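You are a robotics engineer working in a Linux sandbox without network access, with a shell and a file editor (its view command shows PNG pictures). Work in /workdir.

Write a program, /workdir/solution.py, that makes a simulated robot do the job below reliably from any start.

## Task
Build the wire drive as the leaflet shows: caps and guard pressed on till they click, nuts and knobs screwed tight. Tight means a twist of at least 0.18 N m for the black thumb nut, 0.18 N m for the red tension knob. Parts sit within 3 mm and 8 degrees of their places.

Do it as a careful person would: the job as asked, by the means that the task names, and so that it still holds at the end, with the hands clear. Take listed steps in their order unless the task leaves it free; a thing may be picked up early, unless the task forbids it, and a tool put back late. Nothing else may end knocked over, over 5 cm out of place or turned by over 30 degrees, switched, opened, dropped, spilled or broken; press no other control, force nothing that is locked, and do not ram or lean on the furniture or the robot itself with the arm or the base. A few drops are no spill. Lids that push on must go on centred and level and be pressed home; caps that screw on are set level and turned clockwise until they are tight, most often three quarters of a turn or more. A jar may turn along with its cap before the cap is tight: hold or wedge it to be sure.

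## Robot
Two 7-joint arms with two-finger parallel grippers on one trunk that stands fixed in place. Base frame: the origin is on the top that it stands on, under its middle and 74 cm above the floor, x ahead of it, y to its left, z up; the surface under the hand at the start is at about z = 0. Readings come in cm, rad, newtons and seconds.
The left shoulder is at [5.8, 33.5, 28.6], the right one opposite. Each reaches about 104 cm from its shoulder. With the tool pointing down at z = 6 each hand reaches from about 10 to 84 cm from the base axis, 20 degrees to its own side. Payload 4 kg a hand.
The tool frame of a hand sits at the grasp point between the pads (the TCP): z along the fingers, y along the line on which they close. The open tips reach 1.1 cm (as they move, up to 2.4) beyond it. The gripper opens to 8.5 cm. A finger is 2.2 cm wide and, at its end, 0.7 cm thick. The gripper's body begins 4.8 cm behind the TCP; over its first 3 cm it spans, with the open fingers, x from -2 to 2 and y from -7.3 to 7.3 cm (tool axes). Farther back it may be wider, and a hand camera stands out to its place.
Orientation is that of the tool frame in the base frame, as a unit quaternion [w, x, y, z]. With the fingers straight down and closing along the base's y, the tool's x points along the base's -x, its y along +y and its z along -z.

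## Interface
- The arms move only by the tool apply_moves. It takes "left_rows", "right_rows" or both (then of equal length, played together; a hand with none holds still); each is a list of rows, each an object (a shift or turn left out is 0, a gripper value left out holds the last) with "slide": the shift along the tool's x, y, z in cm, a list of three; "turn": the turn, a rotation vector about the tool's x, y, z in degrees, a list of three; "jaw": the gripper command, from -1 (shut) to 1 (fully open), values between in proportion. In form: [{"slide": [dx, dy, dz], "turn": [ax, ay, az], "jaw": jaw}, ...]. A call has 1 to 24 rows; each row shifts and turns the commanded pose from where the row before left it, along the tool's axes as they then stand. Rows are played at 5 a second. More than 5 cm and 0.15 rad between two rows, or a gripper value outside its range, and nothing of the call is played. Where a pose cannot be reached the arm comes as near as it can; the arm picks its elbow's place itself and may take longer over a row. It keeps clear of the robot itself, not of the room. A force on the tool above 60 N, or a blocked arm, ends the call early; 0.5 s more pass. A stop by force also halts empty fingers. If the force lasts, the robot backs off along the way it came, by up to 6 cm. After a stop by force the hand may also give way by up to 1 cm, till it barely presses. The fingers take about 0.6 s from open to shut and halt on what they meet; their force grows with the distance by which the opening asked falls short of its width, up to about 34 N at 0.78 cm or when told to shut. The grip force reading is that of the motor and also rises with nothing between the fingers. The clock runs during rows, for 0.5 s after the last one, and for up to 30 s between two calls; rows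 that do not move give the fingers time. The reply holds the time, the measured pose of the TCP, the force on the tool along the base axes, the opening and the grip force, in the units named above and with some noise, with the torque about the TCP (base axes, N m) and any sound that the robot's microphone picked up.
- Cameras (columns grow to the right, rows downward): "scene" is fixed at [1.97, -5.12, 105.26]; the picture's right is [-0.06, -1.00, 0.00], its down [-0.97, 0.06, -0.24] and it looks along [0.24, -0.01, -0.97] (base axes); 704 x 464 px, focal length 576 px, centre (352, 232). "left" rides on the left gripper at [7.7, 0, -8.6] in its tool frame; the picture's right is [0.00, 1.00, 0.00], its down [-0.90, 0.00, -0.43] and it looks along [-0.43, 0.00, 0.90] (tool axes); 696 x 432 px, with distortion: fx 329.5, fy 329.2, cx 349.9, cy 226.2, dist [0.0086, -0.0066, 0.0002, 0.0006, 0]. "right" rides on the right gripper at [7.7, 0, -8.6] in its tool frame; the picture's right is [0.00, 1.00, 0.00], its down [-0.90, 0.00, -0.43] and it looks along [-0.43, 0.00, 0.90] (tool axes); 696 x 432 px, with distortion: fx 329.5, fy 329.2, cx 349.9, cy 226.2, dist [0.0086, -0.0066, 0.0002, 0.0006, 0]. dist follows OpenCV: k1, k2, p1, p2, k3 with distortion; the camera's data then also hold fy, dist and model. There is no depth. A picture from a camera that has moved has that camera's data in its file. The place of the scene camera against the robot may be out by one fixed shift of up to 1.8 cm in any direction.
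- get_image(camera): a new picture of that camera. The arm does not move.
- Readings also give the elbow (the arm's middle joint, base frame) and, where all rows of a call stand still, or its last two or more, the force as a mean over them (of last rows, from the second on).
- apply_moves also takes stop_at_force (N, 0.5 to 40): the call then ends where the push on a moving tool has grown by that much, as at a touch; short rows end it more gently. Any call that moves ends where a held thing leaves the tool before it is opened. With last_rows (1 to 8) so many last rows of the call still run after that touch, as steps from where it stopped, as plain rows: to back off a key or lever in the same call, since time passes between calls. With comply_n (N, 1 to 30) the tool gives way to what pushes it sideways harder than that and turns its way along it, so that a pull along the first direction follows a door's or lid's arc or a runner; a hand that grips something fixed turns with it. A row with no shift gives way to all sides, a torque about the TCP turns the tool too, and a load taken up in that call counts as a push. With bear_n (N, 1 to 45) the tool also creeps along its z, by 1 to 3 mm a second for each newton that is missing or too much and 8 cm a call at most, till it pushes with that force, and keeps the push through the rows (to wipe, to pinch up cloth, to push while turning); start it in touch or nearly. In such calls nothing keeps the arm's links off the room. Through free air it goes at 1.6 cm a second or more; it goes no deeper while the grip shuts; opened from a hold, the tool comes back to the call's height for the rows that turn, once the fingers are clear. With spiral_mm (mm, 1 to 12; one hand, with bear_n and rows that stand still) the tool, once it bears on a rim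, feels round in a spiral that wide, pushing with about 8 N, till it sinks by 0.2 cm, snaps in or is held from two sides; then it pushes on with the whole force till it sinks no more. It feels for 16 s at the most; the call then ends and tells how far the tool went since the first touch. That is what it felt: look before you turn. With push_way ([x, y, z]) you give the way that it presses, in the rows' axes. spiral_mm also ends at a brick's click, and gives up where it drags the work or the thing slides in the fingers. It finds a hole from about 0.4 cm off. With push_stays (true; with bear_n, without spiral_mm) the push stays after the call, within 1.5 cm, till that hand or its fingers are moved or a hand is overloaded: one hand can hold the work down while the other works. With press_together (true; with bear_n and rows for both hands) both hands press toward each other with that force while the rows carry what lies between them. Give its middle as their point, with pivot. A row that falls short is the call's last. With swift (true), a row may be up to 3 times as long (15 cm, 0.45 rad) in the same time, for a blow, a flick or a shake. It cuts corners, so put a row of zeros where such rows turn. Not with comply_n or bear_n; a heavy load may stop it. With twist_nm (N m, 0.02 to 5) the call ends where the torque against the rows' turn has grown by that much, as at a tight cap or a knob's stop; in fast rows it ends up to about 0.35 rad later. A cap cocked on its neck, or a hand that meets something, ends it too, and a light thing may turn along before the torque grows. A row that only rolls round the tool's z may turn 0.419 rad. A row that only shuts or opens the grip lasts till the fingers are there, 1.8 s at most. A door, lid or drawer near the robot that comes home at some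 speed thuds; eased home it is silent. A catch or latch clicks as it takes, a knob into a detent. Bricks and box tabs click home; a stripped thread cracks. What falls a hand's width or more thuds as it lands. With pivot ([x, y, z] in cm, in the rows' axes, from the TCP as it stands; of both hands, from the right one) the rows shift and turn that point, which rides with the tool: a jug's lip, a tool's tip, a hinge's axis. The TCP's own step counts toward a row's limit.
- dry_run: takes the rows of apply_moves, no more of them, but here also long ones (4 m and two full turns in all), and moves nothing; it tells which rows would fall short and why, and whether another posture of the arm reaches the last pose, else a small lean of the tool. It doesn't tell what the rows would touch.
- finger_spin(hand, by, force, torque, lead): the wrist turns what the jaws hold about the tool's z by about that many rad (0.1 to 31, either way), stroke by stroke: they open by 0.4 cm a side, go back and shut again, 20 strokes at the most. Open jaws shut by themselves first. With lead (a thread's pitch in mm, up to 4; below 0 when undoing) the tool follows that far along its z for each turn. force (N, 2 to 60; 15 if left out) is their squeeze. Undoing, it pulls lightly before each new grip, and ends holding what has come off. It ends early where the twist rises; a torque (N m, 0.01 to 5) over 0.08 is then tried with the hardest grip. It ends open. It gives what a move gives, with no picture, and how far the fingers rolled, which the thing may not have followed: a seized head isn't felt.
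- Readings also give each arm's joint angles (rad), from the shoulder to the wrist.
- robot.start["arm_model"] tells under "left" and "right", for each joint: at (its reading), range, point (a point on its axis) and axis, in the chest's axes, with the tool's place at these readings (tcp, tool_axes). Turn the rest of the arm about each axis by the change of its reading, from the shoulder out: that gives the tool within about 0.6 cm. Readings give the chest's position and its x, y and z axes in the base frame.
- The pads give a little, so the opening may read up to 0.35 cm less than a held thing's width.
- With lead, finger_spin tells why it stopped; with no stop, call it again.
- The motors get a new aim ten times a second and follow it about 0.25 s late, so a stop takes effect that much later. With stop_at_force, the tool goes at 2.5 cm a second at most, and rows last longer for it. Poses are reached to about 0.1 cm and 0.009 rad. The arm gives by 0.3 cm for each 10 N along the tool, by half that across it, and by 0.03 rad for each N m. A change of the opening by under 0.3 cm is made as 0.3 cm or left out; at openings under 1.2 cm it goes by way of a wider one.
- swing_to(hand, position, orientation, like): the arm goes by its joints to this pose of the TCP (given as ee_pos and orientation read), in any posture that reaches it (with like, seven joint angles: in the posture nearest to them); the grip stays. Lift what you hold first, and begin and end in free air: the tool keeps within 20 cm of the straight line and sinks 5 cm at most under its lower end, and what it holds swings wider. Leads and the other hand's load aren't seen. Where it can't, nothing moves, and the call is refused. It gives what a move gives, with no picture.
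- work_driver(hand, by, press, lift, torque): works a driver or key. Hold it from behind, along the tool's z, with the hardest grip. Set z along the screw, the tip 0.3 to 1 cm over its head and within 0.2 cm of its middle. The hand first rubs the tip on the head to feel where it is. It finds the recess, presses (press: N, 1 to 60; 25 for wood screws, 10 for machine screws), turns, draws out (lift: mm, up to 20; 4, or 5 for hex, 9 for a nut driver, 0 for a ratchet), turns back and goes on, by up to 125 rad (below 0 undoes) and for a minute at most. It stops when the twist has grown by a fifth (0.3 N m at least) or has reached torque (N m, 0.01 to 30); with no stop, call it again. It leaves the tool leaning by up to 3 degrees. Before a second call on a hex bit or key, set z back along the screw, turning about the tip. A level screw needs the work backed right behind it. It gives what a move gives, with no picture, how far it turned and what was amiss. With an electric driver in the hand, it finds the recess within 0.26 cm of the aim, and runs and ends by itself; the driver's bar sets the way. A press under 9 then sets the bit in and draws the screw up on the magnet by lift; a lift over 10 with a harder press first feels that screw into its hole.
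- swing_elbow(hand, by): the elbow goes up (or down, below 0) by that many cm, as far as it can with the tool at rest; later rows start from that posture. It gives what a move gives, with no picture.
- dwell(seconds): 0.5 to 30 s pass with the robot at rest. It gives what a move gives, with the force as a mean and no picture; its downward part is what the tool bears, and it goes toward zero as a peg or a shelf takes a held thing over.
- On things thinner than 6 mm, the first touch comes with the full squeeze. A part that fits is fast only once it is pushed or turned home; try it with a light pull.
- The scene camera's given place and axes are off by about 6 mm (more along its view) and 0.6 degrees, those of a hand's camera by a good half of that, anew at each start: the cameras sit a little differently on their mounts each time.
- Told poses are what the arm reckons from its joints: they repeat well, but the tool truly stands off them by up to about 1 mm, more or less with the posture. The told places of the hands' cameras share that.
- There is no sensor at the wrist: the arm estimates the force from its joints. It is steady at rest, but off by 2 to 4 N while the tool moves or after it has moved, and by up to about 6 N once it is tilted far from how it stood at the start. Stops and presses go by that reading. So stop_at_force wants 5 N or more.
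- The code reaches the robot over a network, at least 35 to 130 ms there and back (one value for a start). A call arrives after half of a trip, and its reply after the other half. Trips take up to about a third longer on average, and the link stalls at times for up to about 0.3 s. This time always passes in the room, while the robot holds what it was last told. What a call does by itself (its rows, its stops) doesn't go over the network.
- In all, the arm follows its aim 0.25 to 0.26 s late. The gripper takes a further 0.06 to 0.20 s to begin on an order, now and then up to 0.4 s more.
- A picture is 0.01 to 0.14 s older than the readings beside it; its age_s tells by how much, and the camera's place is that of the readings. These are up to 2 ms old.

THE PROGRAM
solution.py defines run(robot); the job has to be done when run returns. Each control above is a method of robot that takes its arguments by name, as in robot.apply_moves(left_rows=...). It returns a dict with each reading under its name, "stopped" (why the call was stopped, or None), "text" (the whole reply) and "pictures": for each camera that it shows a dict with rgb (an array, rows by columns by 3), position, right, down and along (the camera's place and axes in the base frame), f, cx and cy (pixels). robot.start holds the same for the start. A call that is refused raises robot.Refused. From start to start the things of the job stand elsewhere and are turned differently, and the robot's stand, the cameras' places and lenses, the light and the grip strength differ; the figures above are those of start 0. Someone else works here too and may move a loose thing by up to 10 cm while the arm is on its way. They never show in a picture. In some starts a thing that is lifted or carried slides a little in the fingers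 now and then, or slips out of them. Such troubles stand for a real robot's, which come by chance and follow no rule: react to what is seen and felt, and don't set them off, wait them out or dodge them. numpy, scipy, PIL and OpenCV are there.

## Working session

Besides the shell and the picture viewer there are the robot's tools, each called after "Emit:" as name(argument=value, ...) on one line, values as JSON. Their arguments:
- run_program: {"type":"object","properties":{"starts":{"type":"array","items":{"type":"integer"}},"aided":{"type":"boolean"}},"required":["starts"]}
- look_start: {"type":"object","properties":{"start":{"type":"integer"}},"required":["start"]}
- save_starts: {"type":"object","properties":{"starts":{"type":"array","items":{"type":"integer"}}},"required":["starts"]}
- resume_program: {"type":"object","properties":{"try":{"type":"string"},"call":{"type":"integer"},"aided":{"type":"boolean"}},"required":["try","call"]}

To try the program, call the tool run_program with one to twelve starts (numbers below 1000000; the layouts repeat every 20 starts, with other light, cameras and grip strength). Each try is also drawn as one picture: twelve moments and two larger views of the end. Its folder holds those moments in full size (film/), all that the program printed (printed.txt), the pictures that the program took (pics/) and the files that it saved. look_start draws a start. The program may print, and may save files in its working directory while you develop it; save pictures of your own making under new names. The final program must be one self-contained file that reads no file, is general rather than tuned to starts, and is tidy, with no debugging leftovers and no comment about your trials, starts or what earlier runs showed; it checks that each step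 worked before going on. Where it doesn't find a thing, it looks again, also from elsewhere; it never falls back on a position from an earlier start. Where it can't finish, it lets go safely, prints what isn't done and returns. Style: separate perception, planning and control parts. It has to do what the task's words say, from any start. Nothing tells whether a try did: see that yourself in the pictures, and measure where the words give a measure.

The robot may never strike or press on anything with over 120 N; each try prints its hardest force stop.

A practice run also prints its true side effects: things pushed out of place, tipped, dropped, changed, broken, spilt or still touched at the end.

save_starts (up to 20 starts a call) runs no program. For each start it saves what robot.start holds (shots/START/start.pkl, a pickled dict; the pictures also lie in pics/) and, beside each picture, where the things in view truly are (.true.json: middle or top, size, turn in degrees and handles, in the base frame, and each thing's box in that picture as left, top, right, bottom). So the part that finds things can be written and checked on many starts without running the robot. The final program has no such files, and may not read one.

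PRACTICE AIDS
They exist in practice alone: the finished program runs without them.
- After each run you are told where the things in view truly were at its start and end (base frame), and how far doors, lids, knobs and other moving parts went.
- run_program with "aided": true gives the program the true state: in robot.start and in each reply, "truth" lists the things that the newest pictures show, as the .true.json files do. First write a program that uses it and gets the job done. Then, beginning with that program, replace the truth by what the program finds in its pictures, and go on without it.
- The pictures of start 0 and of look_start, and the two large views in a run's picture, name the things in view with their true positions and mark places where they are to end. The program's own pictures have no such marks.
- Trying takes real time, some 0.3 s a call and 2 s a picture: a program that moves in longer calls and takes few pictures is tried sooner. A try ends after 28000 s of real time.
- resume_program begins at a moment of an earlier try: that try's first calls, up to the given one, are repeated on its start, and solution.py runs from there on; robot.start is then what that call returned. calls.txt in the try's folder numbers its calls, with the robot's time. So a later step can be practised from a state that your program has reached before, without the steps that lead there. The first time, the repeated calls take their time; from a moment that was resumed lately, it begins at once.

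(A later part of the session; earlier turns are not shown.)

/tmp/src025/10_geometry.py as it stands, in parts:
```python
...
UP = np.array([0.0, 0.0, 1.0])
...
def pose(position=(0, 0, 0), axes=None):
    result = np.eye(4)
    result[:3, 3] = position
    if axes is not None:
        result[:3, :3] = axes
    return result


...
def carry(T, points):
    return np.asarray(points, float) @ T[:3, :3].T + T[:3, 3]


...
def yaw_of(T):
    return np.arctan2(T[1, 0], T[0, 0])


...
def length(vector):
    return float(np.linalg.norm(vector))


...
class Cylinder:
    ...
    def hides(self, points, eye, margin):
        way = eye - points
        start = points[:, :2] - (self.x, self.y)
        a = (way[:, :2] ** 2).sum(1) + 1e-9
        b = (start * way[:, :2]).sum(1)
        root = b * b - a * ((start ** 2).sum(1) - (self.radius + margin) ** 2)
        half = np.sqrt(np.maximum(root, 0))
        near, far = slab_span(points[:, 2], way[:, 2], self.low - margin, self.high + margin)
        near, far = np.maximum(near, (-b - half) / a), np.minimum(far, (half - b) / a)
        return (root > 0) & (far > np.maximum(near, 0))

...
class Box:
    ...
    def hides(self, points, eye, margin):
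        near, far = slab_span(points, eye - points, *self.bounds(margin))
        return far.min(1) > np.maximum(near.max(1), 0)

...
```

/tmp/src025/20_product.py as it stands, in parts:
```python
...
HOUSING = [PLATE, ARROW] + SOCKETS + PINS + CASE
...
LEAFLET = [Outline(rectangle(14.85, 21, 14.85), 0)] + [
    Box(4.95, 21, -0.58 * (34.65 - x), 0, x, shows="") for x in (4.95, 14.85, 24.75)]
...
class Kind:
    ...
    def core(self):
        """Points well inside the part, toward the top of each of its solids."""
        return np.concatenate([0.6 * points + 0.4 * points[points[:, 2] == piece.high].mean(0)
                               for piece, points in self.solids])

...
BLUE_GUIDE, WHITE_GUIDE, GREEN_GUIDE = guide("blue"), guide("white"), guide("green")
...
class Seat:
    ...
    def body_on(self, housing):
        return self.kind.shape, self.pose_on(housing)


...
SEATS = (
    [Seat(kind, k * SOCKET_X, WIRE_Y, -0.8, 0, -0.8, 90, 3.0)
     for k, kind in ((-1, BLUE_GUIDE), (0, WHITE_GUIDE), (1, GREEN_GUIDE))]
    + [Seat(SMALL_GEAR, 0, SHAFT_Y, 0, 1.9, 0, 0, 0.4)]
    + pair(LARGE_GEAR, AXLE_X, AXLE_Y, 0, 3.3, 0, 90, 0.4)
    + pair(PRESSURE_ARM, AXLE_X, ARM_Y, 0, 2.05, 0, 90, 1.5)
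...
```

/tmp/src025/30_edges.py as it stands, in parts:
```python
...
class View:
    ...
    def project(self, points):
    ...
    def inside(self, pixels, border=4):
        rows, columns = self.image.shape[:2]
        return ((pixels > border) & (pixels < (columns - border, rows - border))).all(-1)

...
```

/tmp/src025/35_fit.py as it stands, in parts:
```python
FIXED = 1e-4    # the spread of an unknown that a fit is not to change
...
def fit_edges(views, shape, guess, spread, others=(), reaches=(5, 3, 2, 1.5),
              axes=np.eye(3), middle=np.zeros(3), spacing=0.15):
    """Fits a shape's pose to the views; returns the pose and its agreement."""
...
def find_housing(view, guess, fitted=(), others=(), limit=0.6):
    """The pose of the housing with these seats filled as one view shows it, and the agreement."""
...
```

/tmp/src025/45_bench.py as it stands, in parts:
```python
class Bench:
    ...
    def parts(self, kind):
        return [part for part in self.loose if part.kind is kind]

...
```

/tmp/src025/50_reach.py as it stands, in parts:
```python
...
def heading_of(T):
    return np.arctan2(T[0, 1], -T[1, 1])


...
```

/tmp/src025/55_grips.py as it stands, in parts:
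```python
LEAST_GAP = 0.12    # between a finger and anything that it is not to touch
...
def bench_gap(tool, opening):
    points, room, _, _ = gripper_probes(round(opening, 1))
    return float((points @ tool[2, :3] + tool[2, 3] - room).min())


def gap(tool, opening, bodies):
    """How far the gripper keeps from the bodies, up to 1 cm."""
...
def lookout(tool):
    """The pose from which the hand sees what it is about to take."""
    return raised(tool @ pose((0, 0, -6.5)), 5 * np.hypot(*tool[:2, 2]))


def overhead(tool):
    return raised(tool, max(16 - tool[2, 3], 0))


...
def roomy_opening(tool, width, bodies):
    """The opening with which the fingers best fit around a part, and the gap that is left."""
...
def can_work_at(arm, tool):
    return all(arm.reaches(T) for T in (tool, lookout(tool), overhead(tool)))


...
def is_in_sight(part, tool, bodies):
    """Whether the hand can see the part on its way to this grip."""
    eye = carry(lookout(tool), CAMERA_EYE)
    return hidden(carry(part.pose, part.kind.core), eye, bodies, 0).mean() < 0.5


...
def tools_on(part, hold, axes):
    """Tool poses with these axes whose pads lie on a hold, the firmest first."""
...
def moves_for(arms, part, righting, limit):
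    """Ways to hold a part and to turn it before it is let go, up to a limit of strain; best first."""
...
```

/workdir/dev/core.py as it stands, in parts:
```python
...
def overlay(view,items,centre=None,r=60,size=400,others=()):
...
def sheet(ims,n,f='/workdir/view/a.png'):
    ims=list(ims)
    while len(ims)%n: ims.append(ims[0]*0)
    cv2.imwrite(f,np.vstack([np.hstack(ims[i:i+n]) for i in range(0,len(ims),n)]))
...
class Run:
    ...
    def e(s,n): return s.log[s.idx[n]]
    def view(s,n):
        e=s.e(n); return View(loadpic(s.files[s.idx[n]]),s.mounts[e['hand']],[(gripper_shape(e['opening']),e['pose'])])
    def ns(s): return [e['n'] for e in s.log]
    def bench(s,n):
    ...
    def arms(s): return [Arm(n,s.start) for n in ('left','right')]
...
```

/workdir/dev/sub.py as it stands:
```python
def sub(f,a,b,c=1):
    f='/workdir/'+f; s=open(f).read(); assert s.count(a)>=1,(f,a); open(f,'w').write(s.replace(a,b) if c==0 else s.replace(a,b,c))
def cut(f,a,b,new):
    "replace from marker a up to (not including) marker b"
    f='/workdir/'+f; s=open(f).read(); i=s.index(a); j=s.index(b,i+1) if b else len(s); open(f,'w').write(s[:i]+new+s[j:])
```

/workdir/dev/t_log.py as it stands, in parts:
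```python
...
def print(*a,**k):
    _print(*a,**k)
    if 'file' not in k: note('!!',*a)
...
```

```bash
cd /workdir; cat dev/tr.sh dev/f.sh; . dev/f.sh; f 025_start33 17 150 | cut -c1-200
```

```text
#!/bin/bash
# tr.sh run [before] [after] [max]: context round troubles
grep -m${4:-3} -B${2:-9} -A${3:-6} '^!! [a-z]' runs/$1/trace.txt | grep -v " picture " | sed "s/{'stop_at_force': \([0-9]*\)}/s\1/; s/stopped in row/row/; s/ (\(left\|right\) hand)//; s/apply //; s/{'by.*1.0}//; s/{'bear_n.*3}/SPIRAL/; s/TRUE-d/T/" | cut -c1-${W:-170}
f () 
{ 
    sed -n "/^== $2 /,/^== $(($2+1)) /p" runs/$1/trace.txt | sed "s/{'stop_at_force': \([0-9]*\)}/s\1/; s/stopped in row/row/; s/ (\(left\|right\) hand)//; s/apply //; s/{'by.*1.0}//; s/{'bear_n.*3}/SPIRAL/; s/TRUE-d/T/" | cut -c1-140 | head -$3
}
== 17 red tension knob cpu 33
  grip ('red tension knob*79 [ 34.5  -58.69   1.1 ] 0.66', 'right', 'shift', 'open 4.1', 'lean 5')
 #355 1018s r 24  [ 31.91 -32.59  15.32] h82 w4.12 F [-0.1, -1.9, -1.2] 
 #356 1019s r 24  [ 31.9  -32.59  15.32] h81 w4.12 F [1.3, -1.2, -1.9] 
 #357 1020s r 6  [ 31.81 -32.64  15.32] h81 w4.12 F [1.4, -1.8, -2.2] 
 #358 1024s r 15  [ 33.95 -58.76  10.31] h-174 w4.12 F [1.7, -1.6, -2.3] 
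 #359 picture right
  seen red tension knob*79 [ 34.54 -58.83   1.1 ] 0.81 [ 0.04 -0.13 -0.  ] T [-4.24 21.03  0.  ] tilt 79
 #360 1027s r 14 s8 [ 33.37 -58.9    3.56] h-175 w4.12 F [1.9, -1.1, -1.6] 
 #361 1028s r 1  [ 33.38 -58.89   3.55] h-175 w2.52 F [1.9, -1.0, -1.6] 
- put_down
 #362 1034s r 24  [ 41.95 -51.81   9.  ] h-23 w2.52 F [1.1, -4.4, -0.4] 
 #363 1035s r 16  [ 42.97 -50.95   9.07] h-5 w0.00 F [0.8, -1.9, -2.4] row 3: the held thing left the tool
!! red tension knob: the part slipped out of the fingers
- recover
 #364 1036s r 2  [ 42.34 -50.87  15.99] h-5 w0.00 F [1.4, -2.6, -2.3] 
 #365 1040s r 16  [ 43.52 -49.09  21.96] h-106 w0.00 F [1.7, 0.2, -2.2] 
 #366 picture right
 #367 1043s r 13  [ 41.16 -50.05  26.07] h-26 w0.00 F [1.5, -4.8, -1.2] 
 #368 picture right
 #369 1046s r 13  [ 41.81 -52.58  21.98] h54 w0.00 F [0.6, -3.6, -0.6] 
 #370 picture right
  revise gone: [] new: ['red tension knob*79 [ 40.87 -50.2    1.1 ] 0.69'] missing []
  grip ('red tension knob*79 [ 40.87 -50.2    1.1 ] 0.69', 'right', 'shift', 'open 4.1', 'lean 5')
 #371 1050s r 11  [ 41.52 -50.29  10.4 ] h-9 w4.08 F [2.2, -2.1, -1.5] 
 #372 picture right
  seen red tension knob*79 [ 40.88 -50.21   1.1 ] 0.84 [ 0.01 -0.    0.  ] T [-10.58  12.41   0.  ] tilt 79
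 #373 1053s r 14 s8 [ 42.07 -50.42   3.57] h-10 w4.08 F [-0.5, -2.0, 0.4] 
 #374 1055s r 1  [ 42.07 -50.41   3.57] h-10 w2.44 F [-0.5, -1.9, 0.4] 
- put_down
 #375 1058s r 17  [ 48.12 -46.78   8.63] h85 w2.44 F [2.3, -2.6, 0.7] 
 #376 picture right
  held [0.07 0.01 0.  ] [0. 0. 0.] 0.71 T [-17.74  10.11  -5.06] tilt 79
 #377 1060s r 2  [ 48.14 -46.9    5.56] h85 w2.44 F [-0.3, -1.7, -2.6] 
 #378 1063s r 12 s5 [ 48.14 -46.88   3.56] h85 w2.44 F [1.0, -2.0, -0.1] row 12: FORCE
    part at [34.04 16.32 -3.71]
 #379 1064s r 1  [ 48.14 -46.88   3.55] h85 w3.92 F [1.0, -2.0, -0.6] 
 #380 1065s r 2  [ 48.08 -47.51  10.5 ] h85 w3.92 F [0.5, -2.0, -1.3] 
  grip ('red tension knob*79 [ 48.06 -48.01   1.1 ] 1.00', 'right', 'shift', 'open 3.1', 'lean 45')
 #381 1070s r 24  [ 48.59 -41.48  13.59] h-73 w3.12 F [0.7, -2.4, -2.0] 
 #382 1072s r 4  [ 48.67 -40.62  10.84] h-95 w3.12 F [0.2, -2.5, -1.9] 
 #383 picture right
  seen red tension knob*79 [ 48.25 -48.13   1.1 ] 0.90 [ 0.19 -0.12 -0.  ] T [-17.95  10.33   0.  ] tilt 79
 #384 1076s r 19 s8 [ 48.41 -45.38   2.6 ] h-95 w3.12 F [0.7, -2.8, -1.7] 
 #385 1077s r 1  [ 48.41 -45.37   2.59] h-95 w2.44 F [1.1, -3.6, -1.0] 
- put_down
 #386 1083s r 24  [ 48.04 -46.71  10.72] h52 w2.44 F [0.3, -2.7, -2.2] 
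 #387 1085s r 6  [ 48.05 -46.98   9.99] h86 w2.44 F [0.3, -3.0, -2.0] 
 #388 picture right
  held [-0.   -0.06  0.28] [-0. -0.  0.] 0.77 T [-17.61  10.27  -5.66] tilt 79
 #389 1086s r 2  [ 48.06 -46.99   7.19] h85 w2.44 F [-0.4, -1.5, -1.7] 
 #390 1089s r 12 s5 [ 48.07 -46.82   5.2 ] h85 w2.44 F [2.4, -1.0, 1.0] row 12: FORCE
    part at [31.89 16.36 -4.52]
 #391 1090s r 1  [ 48.07 -46.82   5.2 ] h85 w3.92 F [2.4, -1.0, 0.7] 
 #392 1091s r 3  [ 48.28 -43.19  13.45] h86 w3.92 F [1.0, -2.3, -2.3] 
  grip ('red tension knob [ 47.94 -47.91   2.09] 1.00', 'right', 'direct', 'open 4.1', 'lean 0')
 #393 1096s r 21  [ 47.93 -48.03  11.89] h-45 w3.92 F [1.3, -0.2, -0.4] 
 #394 picture right
  seen red tension knob [ 48.13 -47.79   2.09] 0.85 [0.19 0.11 0.  ] T [-17.83   9.99  -0.99] tilt 79
 #395 1099s r 13 s8 [ 48.09 -47.73   5.37] h-45 w3.92 F [-0.5, -1.9, 0.0] 
 #396 1100s r 1  [ 48.1  -47.73   5.39] h-45 w2.52 F [0.0, -1.7, -0.3] 
- insert
 #397 1105s r 22  [34.75 -9.67 13.9 ] h80 w2.52 F [1.4, -1.9, -0.6] 
 #398 picture right
  held [ 0.05 -0.01 -0.  ] [ 0. -0. -0.] 0.59 T [ -4.46 -28.25  -9.5 ] tilt 79
  housing [-0.01  0.09 -0.01] 0.06
 #399 1106s r 1  [34.77 -9.76 12.19] h80 w2.52 F [-0.9, -1.4, -2.0] 
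 #400 1108s r 5 s6 [34.75 -9.72 11.57] h80 w2.52 F [0.5, -1.5, -0.8] row 5: FORCE
    part at [-6.28  3.16  1.79]
 #401 1114s r 3 SPIRAL [34.75 -9.74 11.56] h80 w2.48 F [1.5, -0.1, 0.1] row 3: it sank and bears again, or is held from two sides
    part at [-6.32  3.16  1.78]
- screw
 #402 1178s finge r   [34.73 -9.67 11.49] h169 w3.76 F [0.8, -3.6, -2.2] fingers rolled: 17.279
 #403 1250s finge r   [34.79 -9.7  11.39] h179 w3.72 F [1.7, -2.9, -0.7] fingers rolled: 15.533
 #404 1289s finge r   [34.79 -9.71 11.42] h-61 w3.72 F [0.8, -2.9, 0.9] fingers rolled: 5.149 stopped: the twist at the wrist rose to the to
 #405 1290s r 2  [34.79 -9.7  16.46] h-61 w3.72 F [1.0, -4.5, -0.7] 
 #406 picture right
  housing [ 0.14 -0.11  0.07] 0.02
  onseat [ 0.01 -0.01  0.02] tilt 0.8 0.72 T [ -4.6  -28.05  -6.65] tilt 79
== 18 red tension knob cpu 35
```

```bash
cd /workdir; export OMP_NUM_THREADS=1 OPENBLAS_NUM_THREADS=1; cat dev/why.py | head -40; grep -n "picture" runs/025_start43/trace.txt | sed -n 14,18p
cat > /tmp/a.py <<'E'
exec(open('/workdir/dev/core.py').read())
for r in ['025_start43','019_start3']:
    R=Run(r); A=R.arms(); ns=[n for n in R.ns() if R.e(n)['loose']]; B=R.bench(ns[1] if r[:3]=='025' else ns[0])
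    p=B.parts(BLUE_GUIDE)[0]; print(r,p.middle,np.degrees(yaw_of(p.pose)),A[0].shoulder,[T[:3,3] for s,T in B.fixtures])
    bodies=B.bodies(without=p)
    for arm,hold,axes,turn in moves_for(A,p,False,np.inf):
        if not can_work_at(arm,pose(p.middle+2*UP,axes)): continue
        for tool in tools_on(p,hold,axes):
            if bench_gap(tool,hold.width)>=LEAST_GAP and gap(tool,hold.width+.5,[p.body])>=.1:
                o,room=roomy_opening(tool,hold.width,bodies)
                st=lookout(tool)
                way = [pose(tool[:3, 3] + share * (st - tool)[:3, 3], tool[:3, :3]) for share in (0,0.3, 0.6, 1)]+[overhead(st),overhead(tool)]
                print('  ',arm.name,hold.across,'h%.0f lean%.0f'%(np.degrees(heading_of(tool)),np.degrees(np.arcsin(tool[2,0]))),'room %.2f'%room,can_work_at(arm,tool),np.array([gap(T,o,bodies) for T in way]),is_in_sight(p,tool,bodies))
                break
E
python3 /tmp/a.py
```

```text
def why(B,A,p):
    S=Shifts(B,A,p,np.inf); bodies=S.bodies; c=Counter()
    for arm,hold,axes,turn in moves_for(A,p,False,np.inf):
        key=arm.name[0]
        if not can_work_at(arm,pose(p.middle+2*UP,axes)): c[key+' reach']+=1; continue
        rest=p.pose[:3,:3]; r='no tool'
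        for tool in tools_on(p,hold,axes):
            g=Grip(arm,hold.width,hold.width,tool,p.pose,p.kind.resting(0,0,rest))
            if min(bench_gap(T,hold.width) for T in (tool,g.place))<LEAST_GAP: r='bench' if r=='no tool' else r; continue
            if gap(tool,hold.width+.5,[p.body])<.1: r='self'; continue
            g.opening,room=roomy_opening(tool,hold.width,bodies)
            r='room' if room<.5 else 'reach2' if not can_work_at(arm,tool) else 'way' if not way_is_clear(tool,g.opening,bodies) else 'spot'
            break
        c[key+' '+r]+=1
    return dict(c)
26: #26 picture right
32: #29 picture left
37: #32 picture left
39: #34 picture left
41: #36 picture left
025_start43 [16.829 34.75   2.   ] 10.903384256921244 [ 6.   33.   28.58] [array([ 6., 33.,  0.]), array([  6., -33.,   0.]), array([ 0., -0.,  0.]), array([88.,  0.,  0.]), array([ 55. , -18. ,   0.5])]
   left (0, 1, 0) h11 lean-30 room 1.80 True [1. 1. 1. 1. 1. 1.] False
   left (0, 1, 0) h11 lean-35 room 1.80 True [1. 1. 1. 1. 1. 1.] False
   left (0, 1, 0) h11 lean-40 room 1.80 True [1. 1. 1. 1. 1. 1.] False
   left (0, 1, 0) h11 lean-45 room 1.80 True [1. 1. 1. 1. 1. 1.] False
019_start3 [16.853 34.632  2.   ] 11.459155902616466 [ 6.   33.   28.57] [array([ 6., 33.,  0.]), array([  6., -33.,   0.]), array([-0.,  0.,  0.]), array([ 55. , -18. ,   0.5])]
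   left (0, 1, 0) h11 lean-30 room 1.80 True [1. 1. 1. 1. 1. 1.] True
   left (0, 1, 0) h11 lean-35 room 1.80 True [1. 1. 1. 1. 1. 1.] True
   left (0, 1, 0) h11 lean-40 room 1.80 True [1. 1. 1. 1. 1. 1.] True
   left (0, 1, 0) h11 lean-45 room 1.80 True [1. 1. 1. 1. 1. 1.] True
```

```bash
cd /workdir; export OMP_NUM_THREADS=1 OPENBLAS_NUM_THREADS=1
python3 - <<'E'
exec(open('/workdir/dev/sub.py').read())
sub('src/10_geometry.py',"return (root > 0) & (far > np.maximum(near, 0))","return (root > 0) & (np.minimum(far, 1) > np.maximum(near, 0))")
sub('src/10_geometry.py',"return far.min(1) > np.maximum(near.max(1), 0)","return far.min(1, initial=1) > near.max(1, initial=0)")
E
python3 /tmp/a.py | head -6; for r in 025_start30 025_start32 025_start38 025_start40 025_start41; do echo "#### $r"; W=150 dev/tr.sh $r 6 2 3; done
```

```text
025_start43 [16.829 34.75   2.   ] 10.903384256921244 [ 6.   33.   28.58] [array([ 6., 33.,  0.]), array([  6., -33.,   0.]), array([ 0., -0.,  0.]), array([88.,  0.,  0.]), array([ 55. , -18. ,   0.5])]
   left (0, 1, 0) h11 lean-30 room 1.80 True [1. 1. 1. 1. 1. 1.] True
   left (0, 1, 0) h11 lean-35 room 1.80 True [1. 1. 1. 1. 1. 1.] True
   left (0, 1, 0) h11 lean-40 room 1.80 True [1. 1. 1. 1. 1. 1.] True
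   left (0, 1, 0) h11 lean-45 room 1.80 True [1. 1. 1. 1. 1. 1.] True
019_start3 [16.853 34.632  2.   ] 11.459155902616466 [ 6.   33.   28.57] [array([ 6., 33.,  0.]), array([  6., -33.,   0.]), array([-0.,  0.,  0.]), array([ 55. , -18. ,   0.5])]
#### 025_start30
  seen red tension knob [ 40.12 -28.04   2.09] 0.77 [ 0.12 -0.04  0.  ] T [-5.42 28.34  5.61] tilt 0
 #367 1202s r 13 s8 [ 40.08 -27.99   5.4 ] h33 w4.20 F [-2.0, 0.1, -0.3] 
 #368 1203s r 1  [ 40.1  -27.99   5.4 ] h33 w2.49 F [-1.9, 0.1, -0.4] 
- insert
 #369 1205s r 14  [ 37.54 -20.43  13.78] h66 w0.00 F [-1.4, -1.7, -1.7] row 8: the held thing left the tool
!! red tension knob: the part slipped out of the fingers
- recover
 #370 1206s r 2  [ 37.49 -20.35  20.37] h66 w0.00 F [-1.8, 1.9, -1.2] 
--
  grip ('red tension knob*79 [ 44.03 -19.96   1.1 ] 1.00', 'right', 'shift', 'open 3.5', 'lean 40')
 #387 1242s r 24  [ 40.66 -14.95  13.63] h-34 w3.53 F [-2.8, -0.5, -2.6] 
 #388 1243s r 4  [ 40.23 -14.35  11.08] h-56 w3.53 F [-2.3, 1.2, -1.5] 
  seen red tension knob*79 [ 43.98 -20.08   1.1 ] 0.88 [-0.05 -0.12 -0.  ] T [-9.28 20.38  6.6 ] tilt 0
 #390 1247s r 19 s8 [ 41.9  -16.82   4.97] h-57 w3.53 F [-3.5, 1.4, -2.1] row 16: FORCE
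!! red tension knob: the fingers did not get down to the part
- recover
 #391 1248s r 3  [ 39.61 -13.37  13.15] h-57 w3.53 F [-3.7, 1.5, -3.5] 
#### 025_start32
 #152 300s r 15  [34.11 -3.38 10.39] h73 w2.63 F [1.7, -0.1, -0.2] 
  seen pressure arm [34.1  -3.46  1.53] 0.93 [-0.03  0.03  0.  ] T [0.   0.06 0.07] tilt 0
 #154 304s r 13 s8 [34.14 -3.41  3.93] h72 w2.63 F [0.7, -0.2, 1.5] 
 #155 305s r 1  [34.13 -3.41  3.93] h72 w0.00 F [0.7, -0.4, 1.5] 
 #156 306s r 1  [34.13 -3.42  3.92] h72 w2.59 F [0.8, -0.5, 1.5] 
!! pressure arm: the fingers did not close on the part
- recover
 #157 307s r 2  [34.08 -3.45 10.47] h72 w2.59 F [-0.2, 0.0, -1.7] 
#### 025_start38
  seen red tension knob*79 [ 18.56 -48.49   1.1 ] 0.85 [-0.   -0.07 -0.  ] T [ 3.04 13.89  0.  ] tilt 79
 #302 912s r 16 s8 [ 18.58 -47.79   3.44] h-90 w4.00 F [0.1, -0.5, -0.4] 
 #303 913s r 1  [ 18.58 -47.78   3.44] h-90 w2.52 F [0.4, -0.1, -0.2] 
- put_down
 #304 916s r 24  [ 25.04 -46.84   8.9 ] h-37 w0.00 F [0.1, 0.6, 0.7] row 11: the held thing left the tool
!! red tension knob: the part slipped out of the fingers
- recover
 #305 917s r 2  [ 26.39 -47.82  16.5 ] h-37 w0.00 F [1.2, 2.8, -1.6] 
--
  grip ('red tension knob*79 [ 40.06 -40.04   1.1 ] 1.00', 'right', 'shift', 'open 4.1', 'lean 40')
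 #377 1366s r 24  [ 39.67 -34.04  13.58] h-65 w3.92 F [-2.1, 1.1, -1.1] 
 #378 1367s r 4  [ 39.65 -33.23  11.06] h-87 w3.92 F [-1.5, 1.9, -0.2] 
  seen red tension knob*79 [ 40.46 -39.99   1.1 ] 0.92 [ 0.4   0.05 -0.  ] T [-0.06 -0.01  0.  ] tilt 79
 #380 1371s r 19 s8 [ 40.57 -36.64   4.73] h-91 w3.92 F [-2.2, 1.0, 0.4] 
!! red tension knob: the fingers did not get down to the part
- recover
 #381 1372s r 3  [ 40.67 -32.52  12.98] h-91 w3.96 F [-2.1, -0.7, -2.6] 
#### 025_start40
== 2 green wire guide cpu 14
  grip ('green wire guide [25.92 30.75  2.  ] 0.84', 'left', 'shift', 'open 3.2', 'lean 15')
 #61 119s l 12  [26.87 32.5  12.57] h-124 w3.20 F [1.1, 1.3, -0.9] 
  seen green wire guide [26.12 30.72  2.  ] 1.00 [ 0.19 -0.03  0.  ] T [-0.12  0.08 -0.  ] tilt 0
 #63 123s l 16 s8 [26.5  31.46  7.43] h-122 w3.20 F [-1.0, -0.1, 0.9] 
!! green wire guide: the fingers did not get down to the part
- recover
 #64 124s l 2  [27.43 32.95 15.01] h-121 w3.20 F [1.4, -0.4, 0.4] 
#### 025_start41
 #86 178s l 11  [35.9  24.31  9.29] h-30 w4.79 F [-0.2, 0.8, 0.7] 
  seen small gear [35.98 24.35  0.56] 0.74 [0.01 0.07 0.  ] T [-0.08  0.05  0.04] tilt 0
 #88 182s l 14 s8 [36.01 24.33  2.72] h-30 w4.79 F [0.0, 1.3, 0.1] 
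 #89 183s l 1  [35.99 24.33  2.72] h-30 w0.00 F [-0.1, 1.2, 0.3] 
 #90 184s l 1  [36.   24.33  2.72] h-30 w4.76 F [-0.1, 1.2, 0.3] 
!! small gear: the fingers did not close on the part
- recover
 #91 186s l 2  [36.03 24.29  9.21] h-30 w4.76 F [-0.7, 1.4, -0.7] 
--
  seen small gear [41.12 31.98  0.56] 0.74 [-0.04 -0.05 -0.  ] T [-0.02  0.02  0.04] tilt 0
 #100 203s l 14 s8 [41.04 31.94  2.79] h-45 w4.76 F [0.0, 0.3, -0.1] 
 #101 204s l 1  [41.05 31.93  2.83] h-45 w3.16 F [-0.2, -0.9, 0.9] 
- insert
 #102 205s l 21  [40.21 29.03  8.69] h-41 w0.00 F [0.1, 0.4, -0.6] row 5: the held thing left the tool
!! small gear: the part slipped out of the fingers
- recover
 #103 206s l 2  [40.19 29.   15.25] h-41 w0.00 F [-0.3, 1.5, -0.5] 
--
  seen red tension knob [ 44.   -35.97   2.09] 0.82 [-0.01  0.01  0.  ] T [ 0.   -0.03  0.01] tilt 0
 #384 1266s r 13 s8 [ 44.01 -35.96   5.39] h-40 w3.93 F [-1.1, -0.2, -0.1] 
 #385 1267s r 1  [ 43.99 -35.96   5.39] h-40 w2.52 F [-2.1, -0.9, -0.6] 
- insert
 #386 1269s r 24  [ 41.83 -30.33  11.55] h-7 w0.00 F [-1.9, 0.5, -0.6] row 8: the held thing left the tool
!! red tension knob: the part slipped out of the fingers
- recover
 #387 1270s r 2  [ 41.83 -30.35  18.16] h-7 w0.00 F [-1.6, 0.1, -0.9] 
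```

```bash
cd /workdir; . dev/f.sh; f 025_start33 18 200 | grep -v " picture " | tail -92
```

```text
    part at [6.39 3.15 1.69]
 #438 1370s r 3 SPIRAL [ 34.6  -22.9   11.84] h98 w2.44 F [0.2, -0.7, 0.7] row 3: it sank and bears again, or is held from two sides
    part at [6.94 3.14 1.67]
 #439 1373s r 10 s12 [ 34.61 -22.92  14.21] h98 w2.44 F [2.7, -2.4, -2.2] 
    part at [6.98 3.15 4.04]
!! red tension knob: the part does not go onto its seat
- recover
- put_down
 #440 1377s r 15  [ 47.98 -48.06  10.76] h86 w2.44 F [2.1, -2.9, 0.3] 
  held [0.04 0.07 0.  ] [-0.  0.  0.] 0.39 T [0.07 0.24 0.27] tilt 8
 #442 1378s r 2  [ 48.06 -48.05   7.76] h86 w2.44 F [1.2, -1.8, 0.0] 
 #443 1381s r 12 s5 [ 48.09 -48.02   5.64] h86 w2.44 F [1.0, -3.0, 0.0] 
    part at [32.07 16.55 -4.53]
 #444 1382s r 1  [ 48.04 -48.01   5.49] h86 w3.92 F [1.7, -2.3, -2.5] 
 #445 1383s r 2  [ 48.04 -48.02  12.08] h86 w3.92 F [3.3, -1.6, -1.4] 
  grip ('red tension knob [ 48.06 -48.04   2.09] 1.00', 'right', 'direct', 'open 4.1', 'lean 0')
 #446 1388s r 21  [ 48.07 -47.99  11.89] h-50 w3.92 F [0.3, -2.3, -1.6] 
  seen red tension knob [ 48.3  -47.44   2.09] 0.81 [0.24 0.59 0.  ] T [-0.1   0.04  0.01] tilt 0
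  grip ('red tension knob [ 48.3  -47.44   2.09] 1.00', 'right', 'direct', 'open 4.1', 'lean 0')
 #448 1389s r 3  [ 48.3  -47.47  11.82] h-50 w3.92 F [1.2, -2.2, -0.1] 
  seen red tension knob [ 48.31 -47.44   2.09] 0.85 [0.02 0.01 0.  ] T [-0.11  0.04  0.01] tilt 0
 #450 1392s r 13 s8 [ 48.31 -47.43   5.34] h-50 w3.92 F [1.0, -2.7, -1.0] 
 #451 1394s r 1  [ 48.3  -47.43   5.33] h-50 w2.52 F [0.7, -2.7, -0.8] 
- insert
 #452 1398s r 24  [ 38.1  -28.58  15.54] h63 w0.00 F [1.3, -1.1, -1.4] row 20: the held thing left the tool
!! red tension knob: the part slipped out of the fingers
- recover
 #453 1399s r 2  [ 38.   -28.58  22.15] h63 w0.00 F [1.4, -2.4, -1.1] 
 #454 1404s r 21  [ 37.51 -26.72  21.89] h-72 w0.00 F [2.6, -2.5, -1.4] 
 #456 1407s r 13  [ 36.11 -28.85  25.94] h8 w0.00 F [2.4, -3.5, -0.8] 
 #458 1410s r 13  [ 38.   -30.51  22.02] h88 w0.00 F [0.3, -0.9, -1.6] 
  revise gone: [] new: ['red tension knob*79 [ 40.79 -28.27   1.1 ] 0.69'] missing []
  grip ('red tension knob*79 [ 40.79 -28.27   1.1 ] 0.69', 'right', 'shift', 'open 3.5', 'lean 40')
 #460 1416s r 24  [ 43.91 -25.51  15.7 ] h-80 w3.48 F [1.3, -1.8, -1.8] 
 #461 1419s r 9  [ 45.94 -23.79  11.04] h-139 w3.48 F [0.7, -2.1, -1.6] 
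  seen red tension knob*79 [ 40.82 -28.36   1.1 ] 0.96 [ 0.02 -0.09 -0.  ] T [-0.12  0.06  0.  ] tilt 79
 #463 1423s r 19 s8 [ 42.82 -26.57   2.83] h-139 w3.48 F [1.9, -2.5, -0.5] 
 #464 1424s r 1  [ 42.84 -26.57   2.86] h-139 w2.44 F [2.2, -2.6, -1.5] 
- put_down
 #465 1428s r 17  [ 43.86 -29.16  10.06] h-97 w2.44 F [2.3, -2.4, -0.8] 
  held [ 0.11 -0.08  0.  ] [-0. -0.  0.] 0.82 T [-0.05  0.13 -0.01] tilt 1
 #467 1430s r 2  [ 43.84 -29.07   7.11] h-97 w2.44 F [-0.3, -2.9, -1.3] 
 #468 1433s r 12 s5 [ 43.87 -29.03   5.16] h-97 w2.44 F [1.5, -3.1, 0.2] row 12: FORCE
    part at [11.96 12.52 -4.34]
 #469 1434s r 1  [ 43.86 -29.03   5.15] h-97 w3.92 F [1.6, -3.4, -0.2] 
 #470 1435s r 3  [ 43.3  -33.17  13.39] h-97 w3.92 F [2.1, -2.8, -0.6] 
  grip ('red tension knob [ 44.07 -27.92   2.09] 1.00', 'right', 'direct', 'open 4.1', 'lean 0')
 #471 1440s r 23  [ 44.02 -27.98  11.89] h48 w3.92 F [2.0, -3.1, -1.1] 
  seen red tension knob [ 44.01 -27.73   2.09] 0.80 [-0.06  0.18  0.  ] T [-0.01 -0.07  0.01] tilt 0
 #473 1444s r 13 s8 [ 44.03 -27.76   5.34] h48 w3.92 F [1.0, -1.6, -0.6] 
 #474 1445s r 1  [ 44.03 -27.76   5.35] h48 w2.48 F [1.0, -1.6, -0.2] 
- insert
 #475 1448s r 13  [ 34.68 -22.23  13.8 ] h100 w2.48 F [0.7, -1.4, -2.4] 
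  held [-0.07 -0.01 -0.  ] [ 0. -0.  0.] 0.54 T [-0.01 -0.02  0.06] tilt 0
  housing [-0.01 -0.03  0.  ] -0.03
 #477 1449s r 1  [ 34.74 -22.22  12.01] h100 w2.48 F [1.8, -1.2, -2.0] 
 #478 1450s r 5 s6 [ 34.68 -22.19  11.53] h100 w2.48 F [0.8, -3.2, -0.6] row 5: FORCE
    part at [6.3  3.13 1.82]
 #479 1460s r 3 SPIRAL [ 34.67 -22.22  11.51] h100 w2.48 F [1.0, -3.2, 0.7] row 3: it sank and bears again, or is held from two sides
    part at [6.29 3.17 1.8 ]
- screw
 #480 1525s finge r   [ 34.74 -22.29  11.4 ] h149 w3.72 F [1.2, -2.0, -0.9] fingers rolled: 17.977
 #481 1584s finge r   [ 34.76 -22.26  11.35] h140 w3.64 F [0.3, -2.7, -0.3] fingers rolled: 12.741
 #482 1635s finge r   [ 34.71 -22.33  11.3 ] h-36 w3.72 F [1.3, -3.1, -1.1] fingers rolled: 6.964 stopped: the twist at the wrist rose to th
 #483 1636s r 2  [ 34.73 -22.33  16.34] h-36 w3.72 F [0.2, -3.9, -0.8] 
  housing [ 0.32 -0.34  0.27] -0.11
  onseat [ 0.   -0.01  0.38] tilt 0.9 0.44 T [-0.3   0.29 -0.57] tilt 0
!! red tension knob: the part is not on its seat as it should be
- recover
 #485 1638s r 6  [ 33.63 -20.61  22.  ] h-59 w3.72 F [0.8, -1.6, -2.1] 
 #487 1641s r 13  [ 32.83 -23.02  25.92] h20 w3.72 F [1.2, -0.1, -0.7] 
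 #489 1644s r 13  [ 35.07 -24.28  21.96] h100 w3.72 F [-0.1, -0.7, -1.5] 
 #491 1646s r 4  [ 35.05 -22.68  16.8 ] h100 w3.32 F [0.8, -2.1, 0.7] 
 #493 1651s r 22  [ 30.48 -14.72  25.94] h-47 w3.32 F [1.9, -2.3, -2.1] 
 #495 1654s r 13  [ 30.2  -17.42  30.06] h33 w3.32 F [0.8, -1.3, -1.5] 
 #497 1657s r 13  [ 32.65 -18.15  26.02] h113 w3.32 F [0.2, -2.0, -1.4] 
!! red tension knob: the housing was not where it had been
- recover
 #499 1664s r 24  [ 31.39 -16.66  21.97] h-51 w3.32 F [1.1, -2.0, -1.3] 
 #501 1668s r 13  [ 30.91 -19.15  26.01] h29 w3.32 F [1.9, -5.5, -2.5] 
 #503 1671s r 13  [ 33.28 -20.05  22.02] h110 w3.32 F [1.3, -2.0, -0.1] 
 #505 1672s r 4  [ 34.76 -22.33  16.59] h100 w3.32 F [-0.8, -3.1, -0.4] 
  housing [-0.07  0.05 -0.07] -0.05
  onseat [-0.   -0.    0.09] tilt 0.6 0.77 T [ 0.   -0.08  0.  ] tilt 0
 #507 1678s r 23 {'stop_at_force': 6.0} [ 34.82 -22.33  11.12] h100 w3.32 F [0.2, -2.7, 1.0] 
- screw
 #508 1691s finge r   [ 34.7  -22.32  11.12] h81 w3.72 F [1.3, -3.0, -2.6] fingers rolled: 0.279 stopped: the twist at the wrist rose to the
 #509 1692s r 2  [ 34.73 -22.36  16.13] h81 w3.72 F [-0.2, -3.6, -0.8] 
  housing [0.1  0.06 0.16] 0.05
  onseat [-0.   -0.01 -0.02] tilt 1.0 0.68 T [-0.06 -0.13 -0.05] tilt 0
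!! The wire drive is built.
 #511 1695s r 13  [ 43.99 -46.07  33.95] h0 w3.72 F [-0.1, -1.1, -0.5] 
```

```bash
cd /workdir; export OMP_NUM_THREADS=1 OPENBLAS_NUM_THREADS=1; grep -h -B3 "did not get down" runs/025_start{30,38,40}/trace.txt | cut -c1-250; grep -n "^ *63\b" runs/025_start40/calls.txt | cut -c1-400; sed -n 62,66p runs/025_start40/calls.txt | cut -c1-300
cat > /tmp/a.py <<'E'
exec(open('/workdir/dev/core.py').read())
R=Run('025_start33'); ims=[]
for n in (484,492,506,510):
    v=R.view(n); e=R.e(n); H=R.e(476)['housing']; fitted=SEATS[:e['fitted']]; other=SEATS[e['fitted']].body_on(H)
    res=[find_housing(v,H,fitted,[other],l) for l in (.2,1.2)]
    print(n,[( (T-H)[:3,3],round(a,2)) for T,a in res])
    ims.append(overlay(v,[(HOUSING,res[0][0])],r=250,size=600,others=[s.body_on(H) for s in fitted]+[other]))
sheet(ims,2)
E
python3 /tmp/a.py
```

```text
 #389 picture right
  seen red tension knob*79 [ 43.98 -20.08   1.1 ] 0.88 [-0.05 -0.12 -0.  ] TRUE-d [-9.28 20.38  6.6 ] tilt 0
 #390 1247s apply r 19 {'stop_at_force': 8} [ 41.9  -16.82   4.97] h-57 w3.53 F [-3.5, 1.4, -2.1] stopped in row 16 (right hand): FORCE
!! red tension knob: the fingers did not get down to the part
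--
 #379 picture right
  seen red tension knob*79 [ 40.46 -39.99   1.1 ] 0.92 [ 0.4   0.05 -0.  ] TRUE-d [-0.06 -0.01  0.  ] tilt 79
 #380 1371s apply r 19 {'stop_at_force': 8} [ 40.57 -36.64   4.73] h-91 w3.92 F [-2.2, 1.0, 0.4] 
!! red tension knob: the fingers did not get down to the part
--
 #62 picture left
  seen green wire guide [26.12 30.72  2.  ] 1.00 [ 0.19 -0.03  0.  ] TRUE-d [-0.12  0.08 -0.  ] tilt 0
 #63 123s apply l 16 {'stop_at_force': 8} [26.5  31.46  7.43] h-122 w3.20 F [-1.0, -0.1, 0.9] 
!! green wire guide: the fingers did not get down to the part
63:63 122.6 s apply_moves
62 119.4 s get_image
63 122.6 s apply_moves
64 123.7 s apply_moves
65 124.5 s apply_moves
66 130.3 s apply_moves
484 [(array([ 0.183, -0.091,  0.032]), 0.76), (array([ 0.31 , -0.368,  0.266]), 0.85)]
492 [(array([ 0.007, -0.001, -0.017]), 0.67), (array([ 0.007, -0.001, -0.017]), 0.67)]
506 [(array([ 0.007,  0.006, -0.026]), 0.77), (array([ 0.007,  0.006, -0.026]), 0.77)]
510 [(array([0.119, 0.083, 0.163]), 0.83), (array([0.119, 0.083, 0.163]), 0.83)]
```

View /workdir/view/a.png

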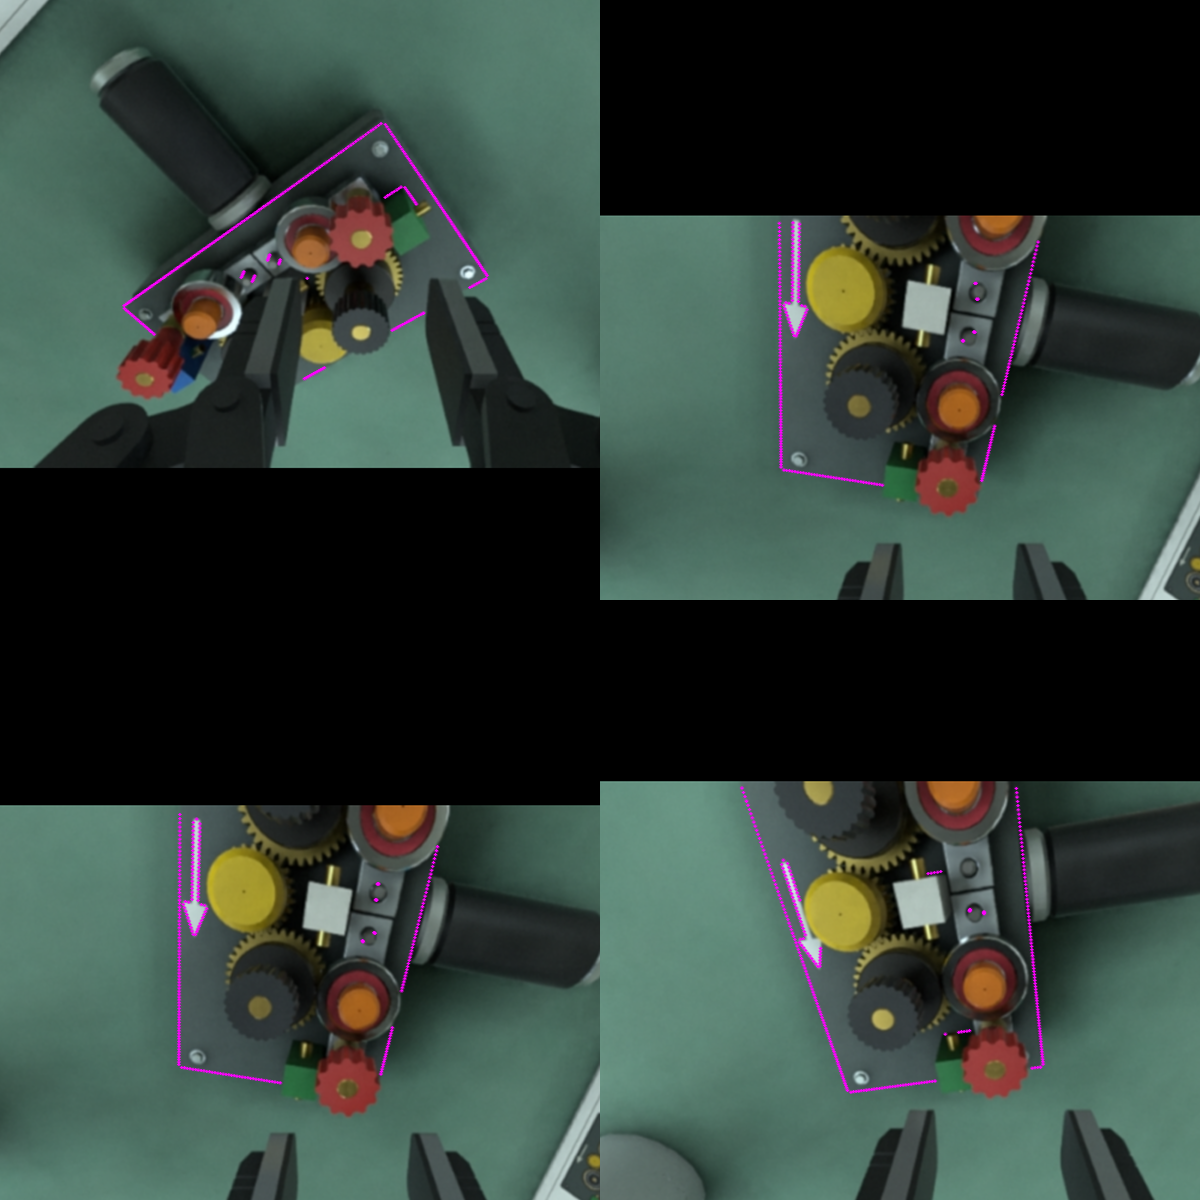

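```bash
cd /workdir; for r in 30 38 40; do grep -A14 "did not get down" runs/025_start$r/trace.txt | grep -v "^ #" | cut -c1-220; done; grep -l "did not get down" runs/02[04]*/trace.txt; grep -h -B1 "did not get down" runs/02[04]*/trace.txt | cut -c1-200
```

```text
!! red tension knob: the fingers did not get down to the part
- recover
  revise gone: [] new: ['red tension knob*79 [ 44.04 -20.11   1.1 ] 0.70'] missing []
  grip ('red tension knob*79 [ 44.04 -20.11   1.1 ] 0.70', 'right', 'shift', 'open 4.1', 'lean 5')
  seen red tension knob*79 [ 44.01 -20.     1.1 ] 0.85 [-0.03  0.11 -0.  ] TRUE-d [-9.31 20.3   6.6 ] tilt 0
!! red tension knob: the fingers did not get down to the part
- recover
  revise gone: [] new: ['red tension knob*79 [ 40.48 -40.03   1.1 ] 0.60'] missing []
  grip ('red tension knob*79 [ 40.48 -40.03   1.1 ] 0.60', 'right', 'shift', 'open 4.1', 'lean -35')
  seen red tension knob*79 [ 40.46 -40.01   1.1 ] 0.82 [-0.02  0.02 -0.  ] TRUE-d [-0.06  0.01  0.  ] tilt 79
!! green wire guide: the fingers did not get down to the part
- recover
  revise gone: [] new: ['green wire guide [25.98 30.69  2.  ] 0.85'] missing []
  grip ('green wire guide [25.98 30.69  2.  ] 0.85', 'left', 'shift', 'open 3.2', 'lean -20')
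runs/024_start29/trace.txt
 #322 1148s apply r 18 {'stop_at_force': 8} [ 38.5  -25.32   3.74] h-65 w3.47 F [1.6, 0.7, 2.7] stopped in row 18 (right hand): FORCE
!! red tension knob: the fingers did not get down to the part
```

```bash
cd /workdir; cp solution.py /tmp/keep.py; cat > solution.py <<'E'
def run(robot):
    print(robot.start["text"][:1800])
E
```

```text
(no output)
```

Emit:
resume_program(try="025_start40", call=63)

```text
start 40: the program ran to its end; ended at 123 s after 0 calls; force stops 0; side effects: none; picture: runs/026_start40/film.png
truly, at the start (base frame, cm): small gear middle [44.3, 19.1, 0.6], turned -116.0 degrees; blue wire guide middle [50.3, 11.9, 2.0], turned -156.0 degrees; white wire guide middle [57.4, 14.9, 2.0], turned -29.0 degrees; green wire guide middle [26.0, 30.8, 2.0], turned 59.0 degrees; large gear middle [47.4, 28.6, 0.6], turned 13.0 degrees; grooved feed roll middle [18.4, 13.3, 0.6], turned 169.0 degrees; pressure arm middle [34.8, -32.9, 1.6], turned 140.0 degrees; pressure roll middle [18.0, -28.2, 0.6], turned 27.0 degrees; large gear middle [21.3, 4.9, 0.6], turned -155.0 degrees; grooved feed roll middle [37.2, 25.9, 0.6], turned -100.0 degrees; pressure arm middle [50.2, -40.2, 1.6], turned -129.0 degrees; pressure roll middle [32.4, -23.3, 0.6], turned -129.0 degrees; gear guard middle [22.9, -37.3, 0.7], turned 101.0 degrees; black thumb nut middle [28.0, 22.0, 1.5], turned -6.0 degrees; axle cap middle [25.3, -50.1, 0.6], turned -65.0 degrees; red tension knob middle [43.6, -32.0, 1.1], turned -82.0 degrees
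truly, at the end (base frame, cm): small gear middle [44.3, 19.1, 0.6], turned -116.0 degrees; blue wire guide middle [32.9, 1.5, 5.6], turned -90.0 degrees; white wire guide middle [32.8, -6.0, 5.6], turned 89.0 degrees; green wire guide middle [26.0, 30.8, 2.0], turned 59.0 degrees; large gear middle [47.4, 28.6, 0.6], turned 13.0 degrees; grooved feed roll middle [18.4, 13.3, 0.6], turned 169.0 degrees; pressure arm middle [34.8, -32.9, 1.6], turned 140.0 degrees; pressure roll middle [18.0, -28.2, 0.6], turned 27.0 degrees; large gear middle [21.3, 4.9, 0.6], turned -155.0 degrees; grooved feed roll middle [37.2, 25.9, 0.6], turned -100.0 degrees; pressure arm middle [50.2, -40.2, 1.6], turned -129.0 degrees; pressure roll middle [32.4, -23.3, 0.6], turned -129.0 degrees; gear guard middle [22.9, -37.3, 0.7], turned 101.0 degrees; black thumb nut middle [28.0, 22.0, 1.5], turned -6.0 degrees; axle cap middle [25.3, -50.1, 0.6], turned -65.0 degrees; red tension knob middle [43.6, -32.0, 1.1], turned -82.0 degrees
clock: 122.6
left_ee_pos: [26.5, 31.48, 7.41]
left_orientation: [-0.116, -0.484, 0.865, -0.062]
left_contact_force: [-1.0, -0.1, 0.9]
left_moment: [0.0, -0.07, 0.08]
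left_gripper_width: 3.2
left_finger_force: 0.0
left_joint angles: [-3.06, -0.429, -2.648, 2.44, -0.611, 0.637, 3.07]
left_elbow: [23.61, 29.8, 66.69]
left hand out of reach, approached as far as the arm can: row 12 (row 12: joint 1, 7 at its end (1 is at the shoulder); short by 0.6 cm and 0.0 rad)
right_ee_pos: [43.94, -46.0, 34.03]
right_orientation: [0.0, 1.0, 0.0, 0.002]
right_contact_force: [1.3, 2.8, 0.5]
right_moment: [-0.64, 0.18, -0.07]
right_gripper_width: 8.53
right_finger_force: 0.1
right_joint angles: [-0.255, 0.211, 0.099, 1.511, -0.023, 1.417, 0.356]
right_elbow: [14.51, -35.82, 69.7]
left joints allow a turn about the tool's z of: [0.0, -6.283]
chest position: [-0.01, 0.0, 28.59]
chest axes: [[1.0, 0.0, 0.0], [0.0, 1.0, 0.0], [0.0, 0.0, 1.0]]
```

```bash
cd /workdir; cp /tmp/keep.py solution.py; export OMP_NUM_THREADS=1 OPENBLAS_NUM_THREADS=1; grep -oh "heard: [a-z ,;]*" runs/02[045]*/trace.txt | sort | uniq -c | sort -rn | head
cat > /tmp/a.py <<'E'
exec(open('/workdir/dev/core.py').read())
ims=[]
for r in sorted(glob.glob('runs/025*')):
    R=Run(r[5:]); B=R.bench(R.ns()[-1]); L=B.fixtures[-1][1]
    vs=[R.view(n) for n in R.ns()[:8]]
    L,_=fit_edges(vs,LEAFLET,L,(1,1,FIXED,FIXED,FIXED,.03),reaches=(12,8,5,3),spacing=1.)
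    x,y=np.meshgrid(np.arange(29.7,0,-.075),np.arange(21,-21,-.075),indexing='ij'); P=carry(L,np.stack([x,y,0*x],-1))
    v=max(vs,key=lambda v:v.inside(v.project(P[::10,::10])).mean()-length(v.eye-L[:3,3])/500)
    ims.append(cv2.remap(np.uint8(np.clip(v.image,0,255))[:,:,::-1].copy(),np.float32(v.project(P)),None,cv2.INTER_CUBIC))
sheet(ims,3)
E
python3 /tmp/a.py
```

```text
     95 heard: snap stopped in row 
     11 heard: thud stopped in row 
      1 heard: thud, thud stopped in row 
```

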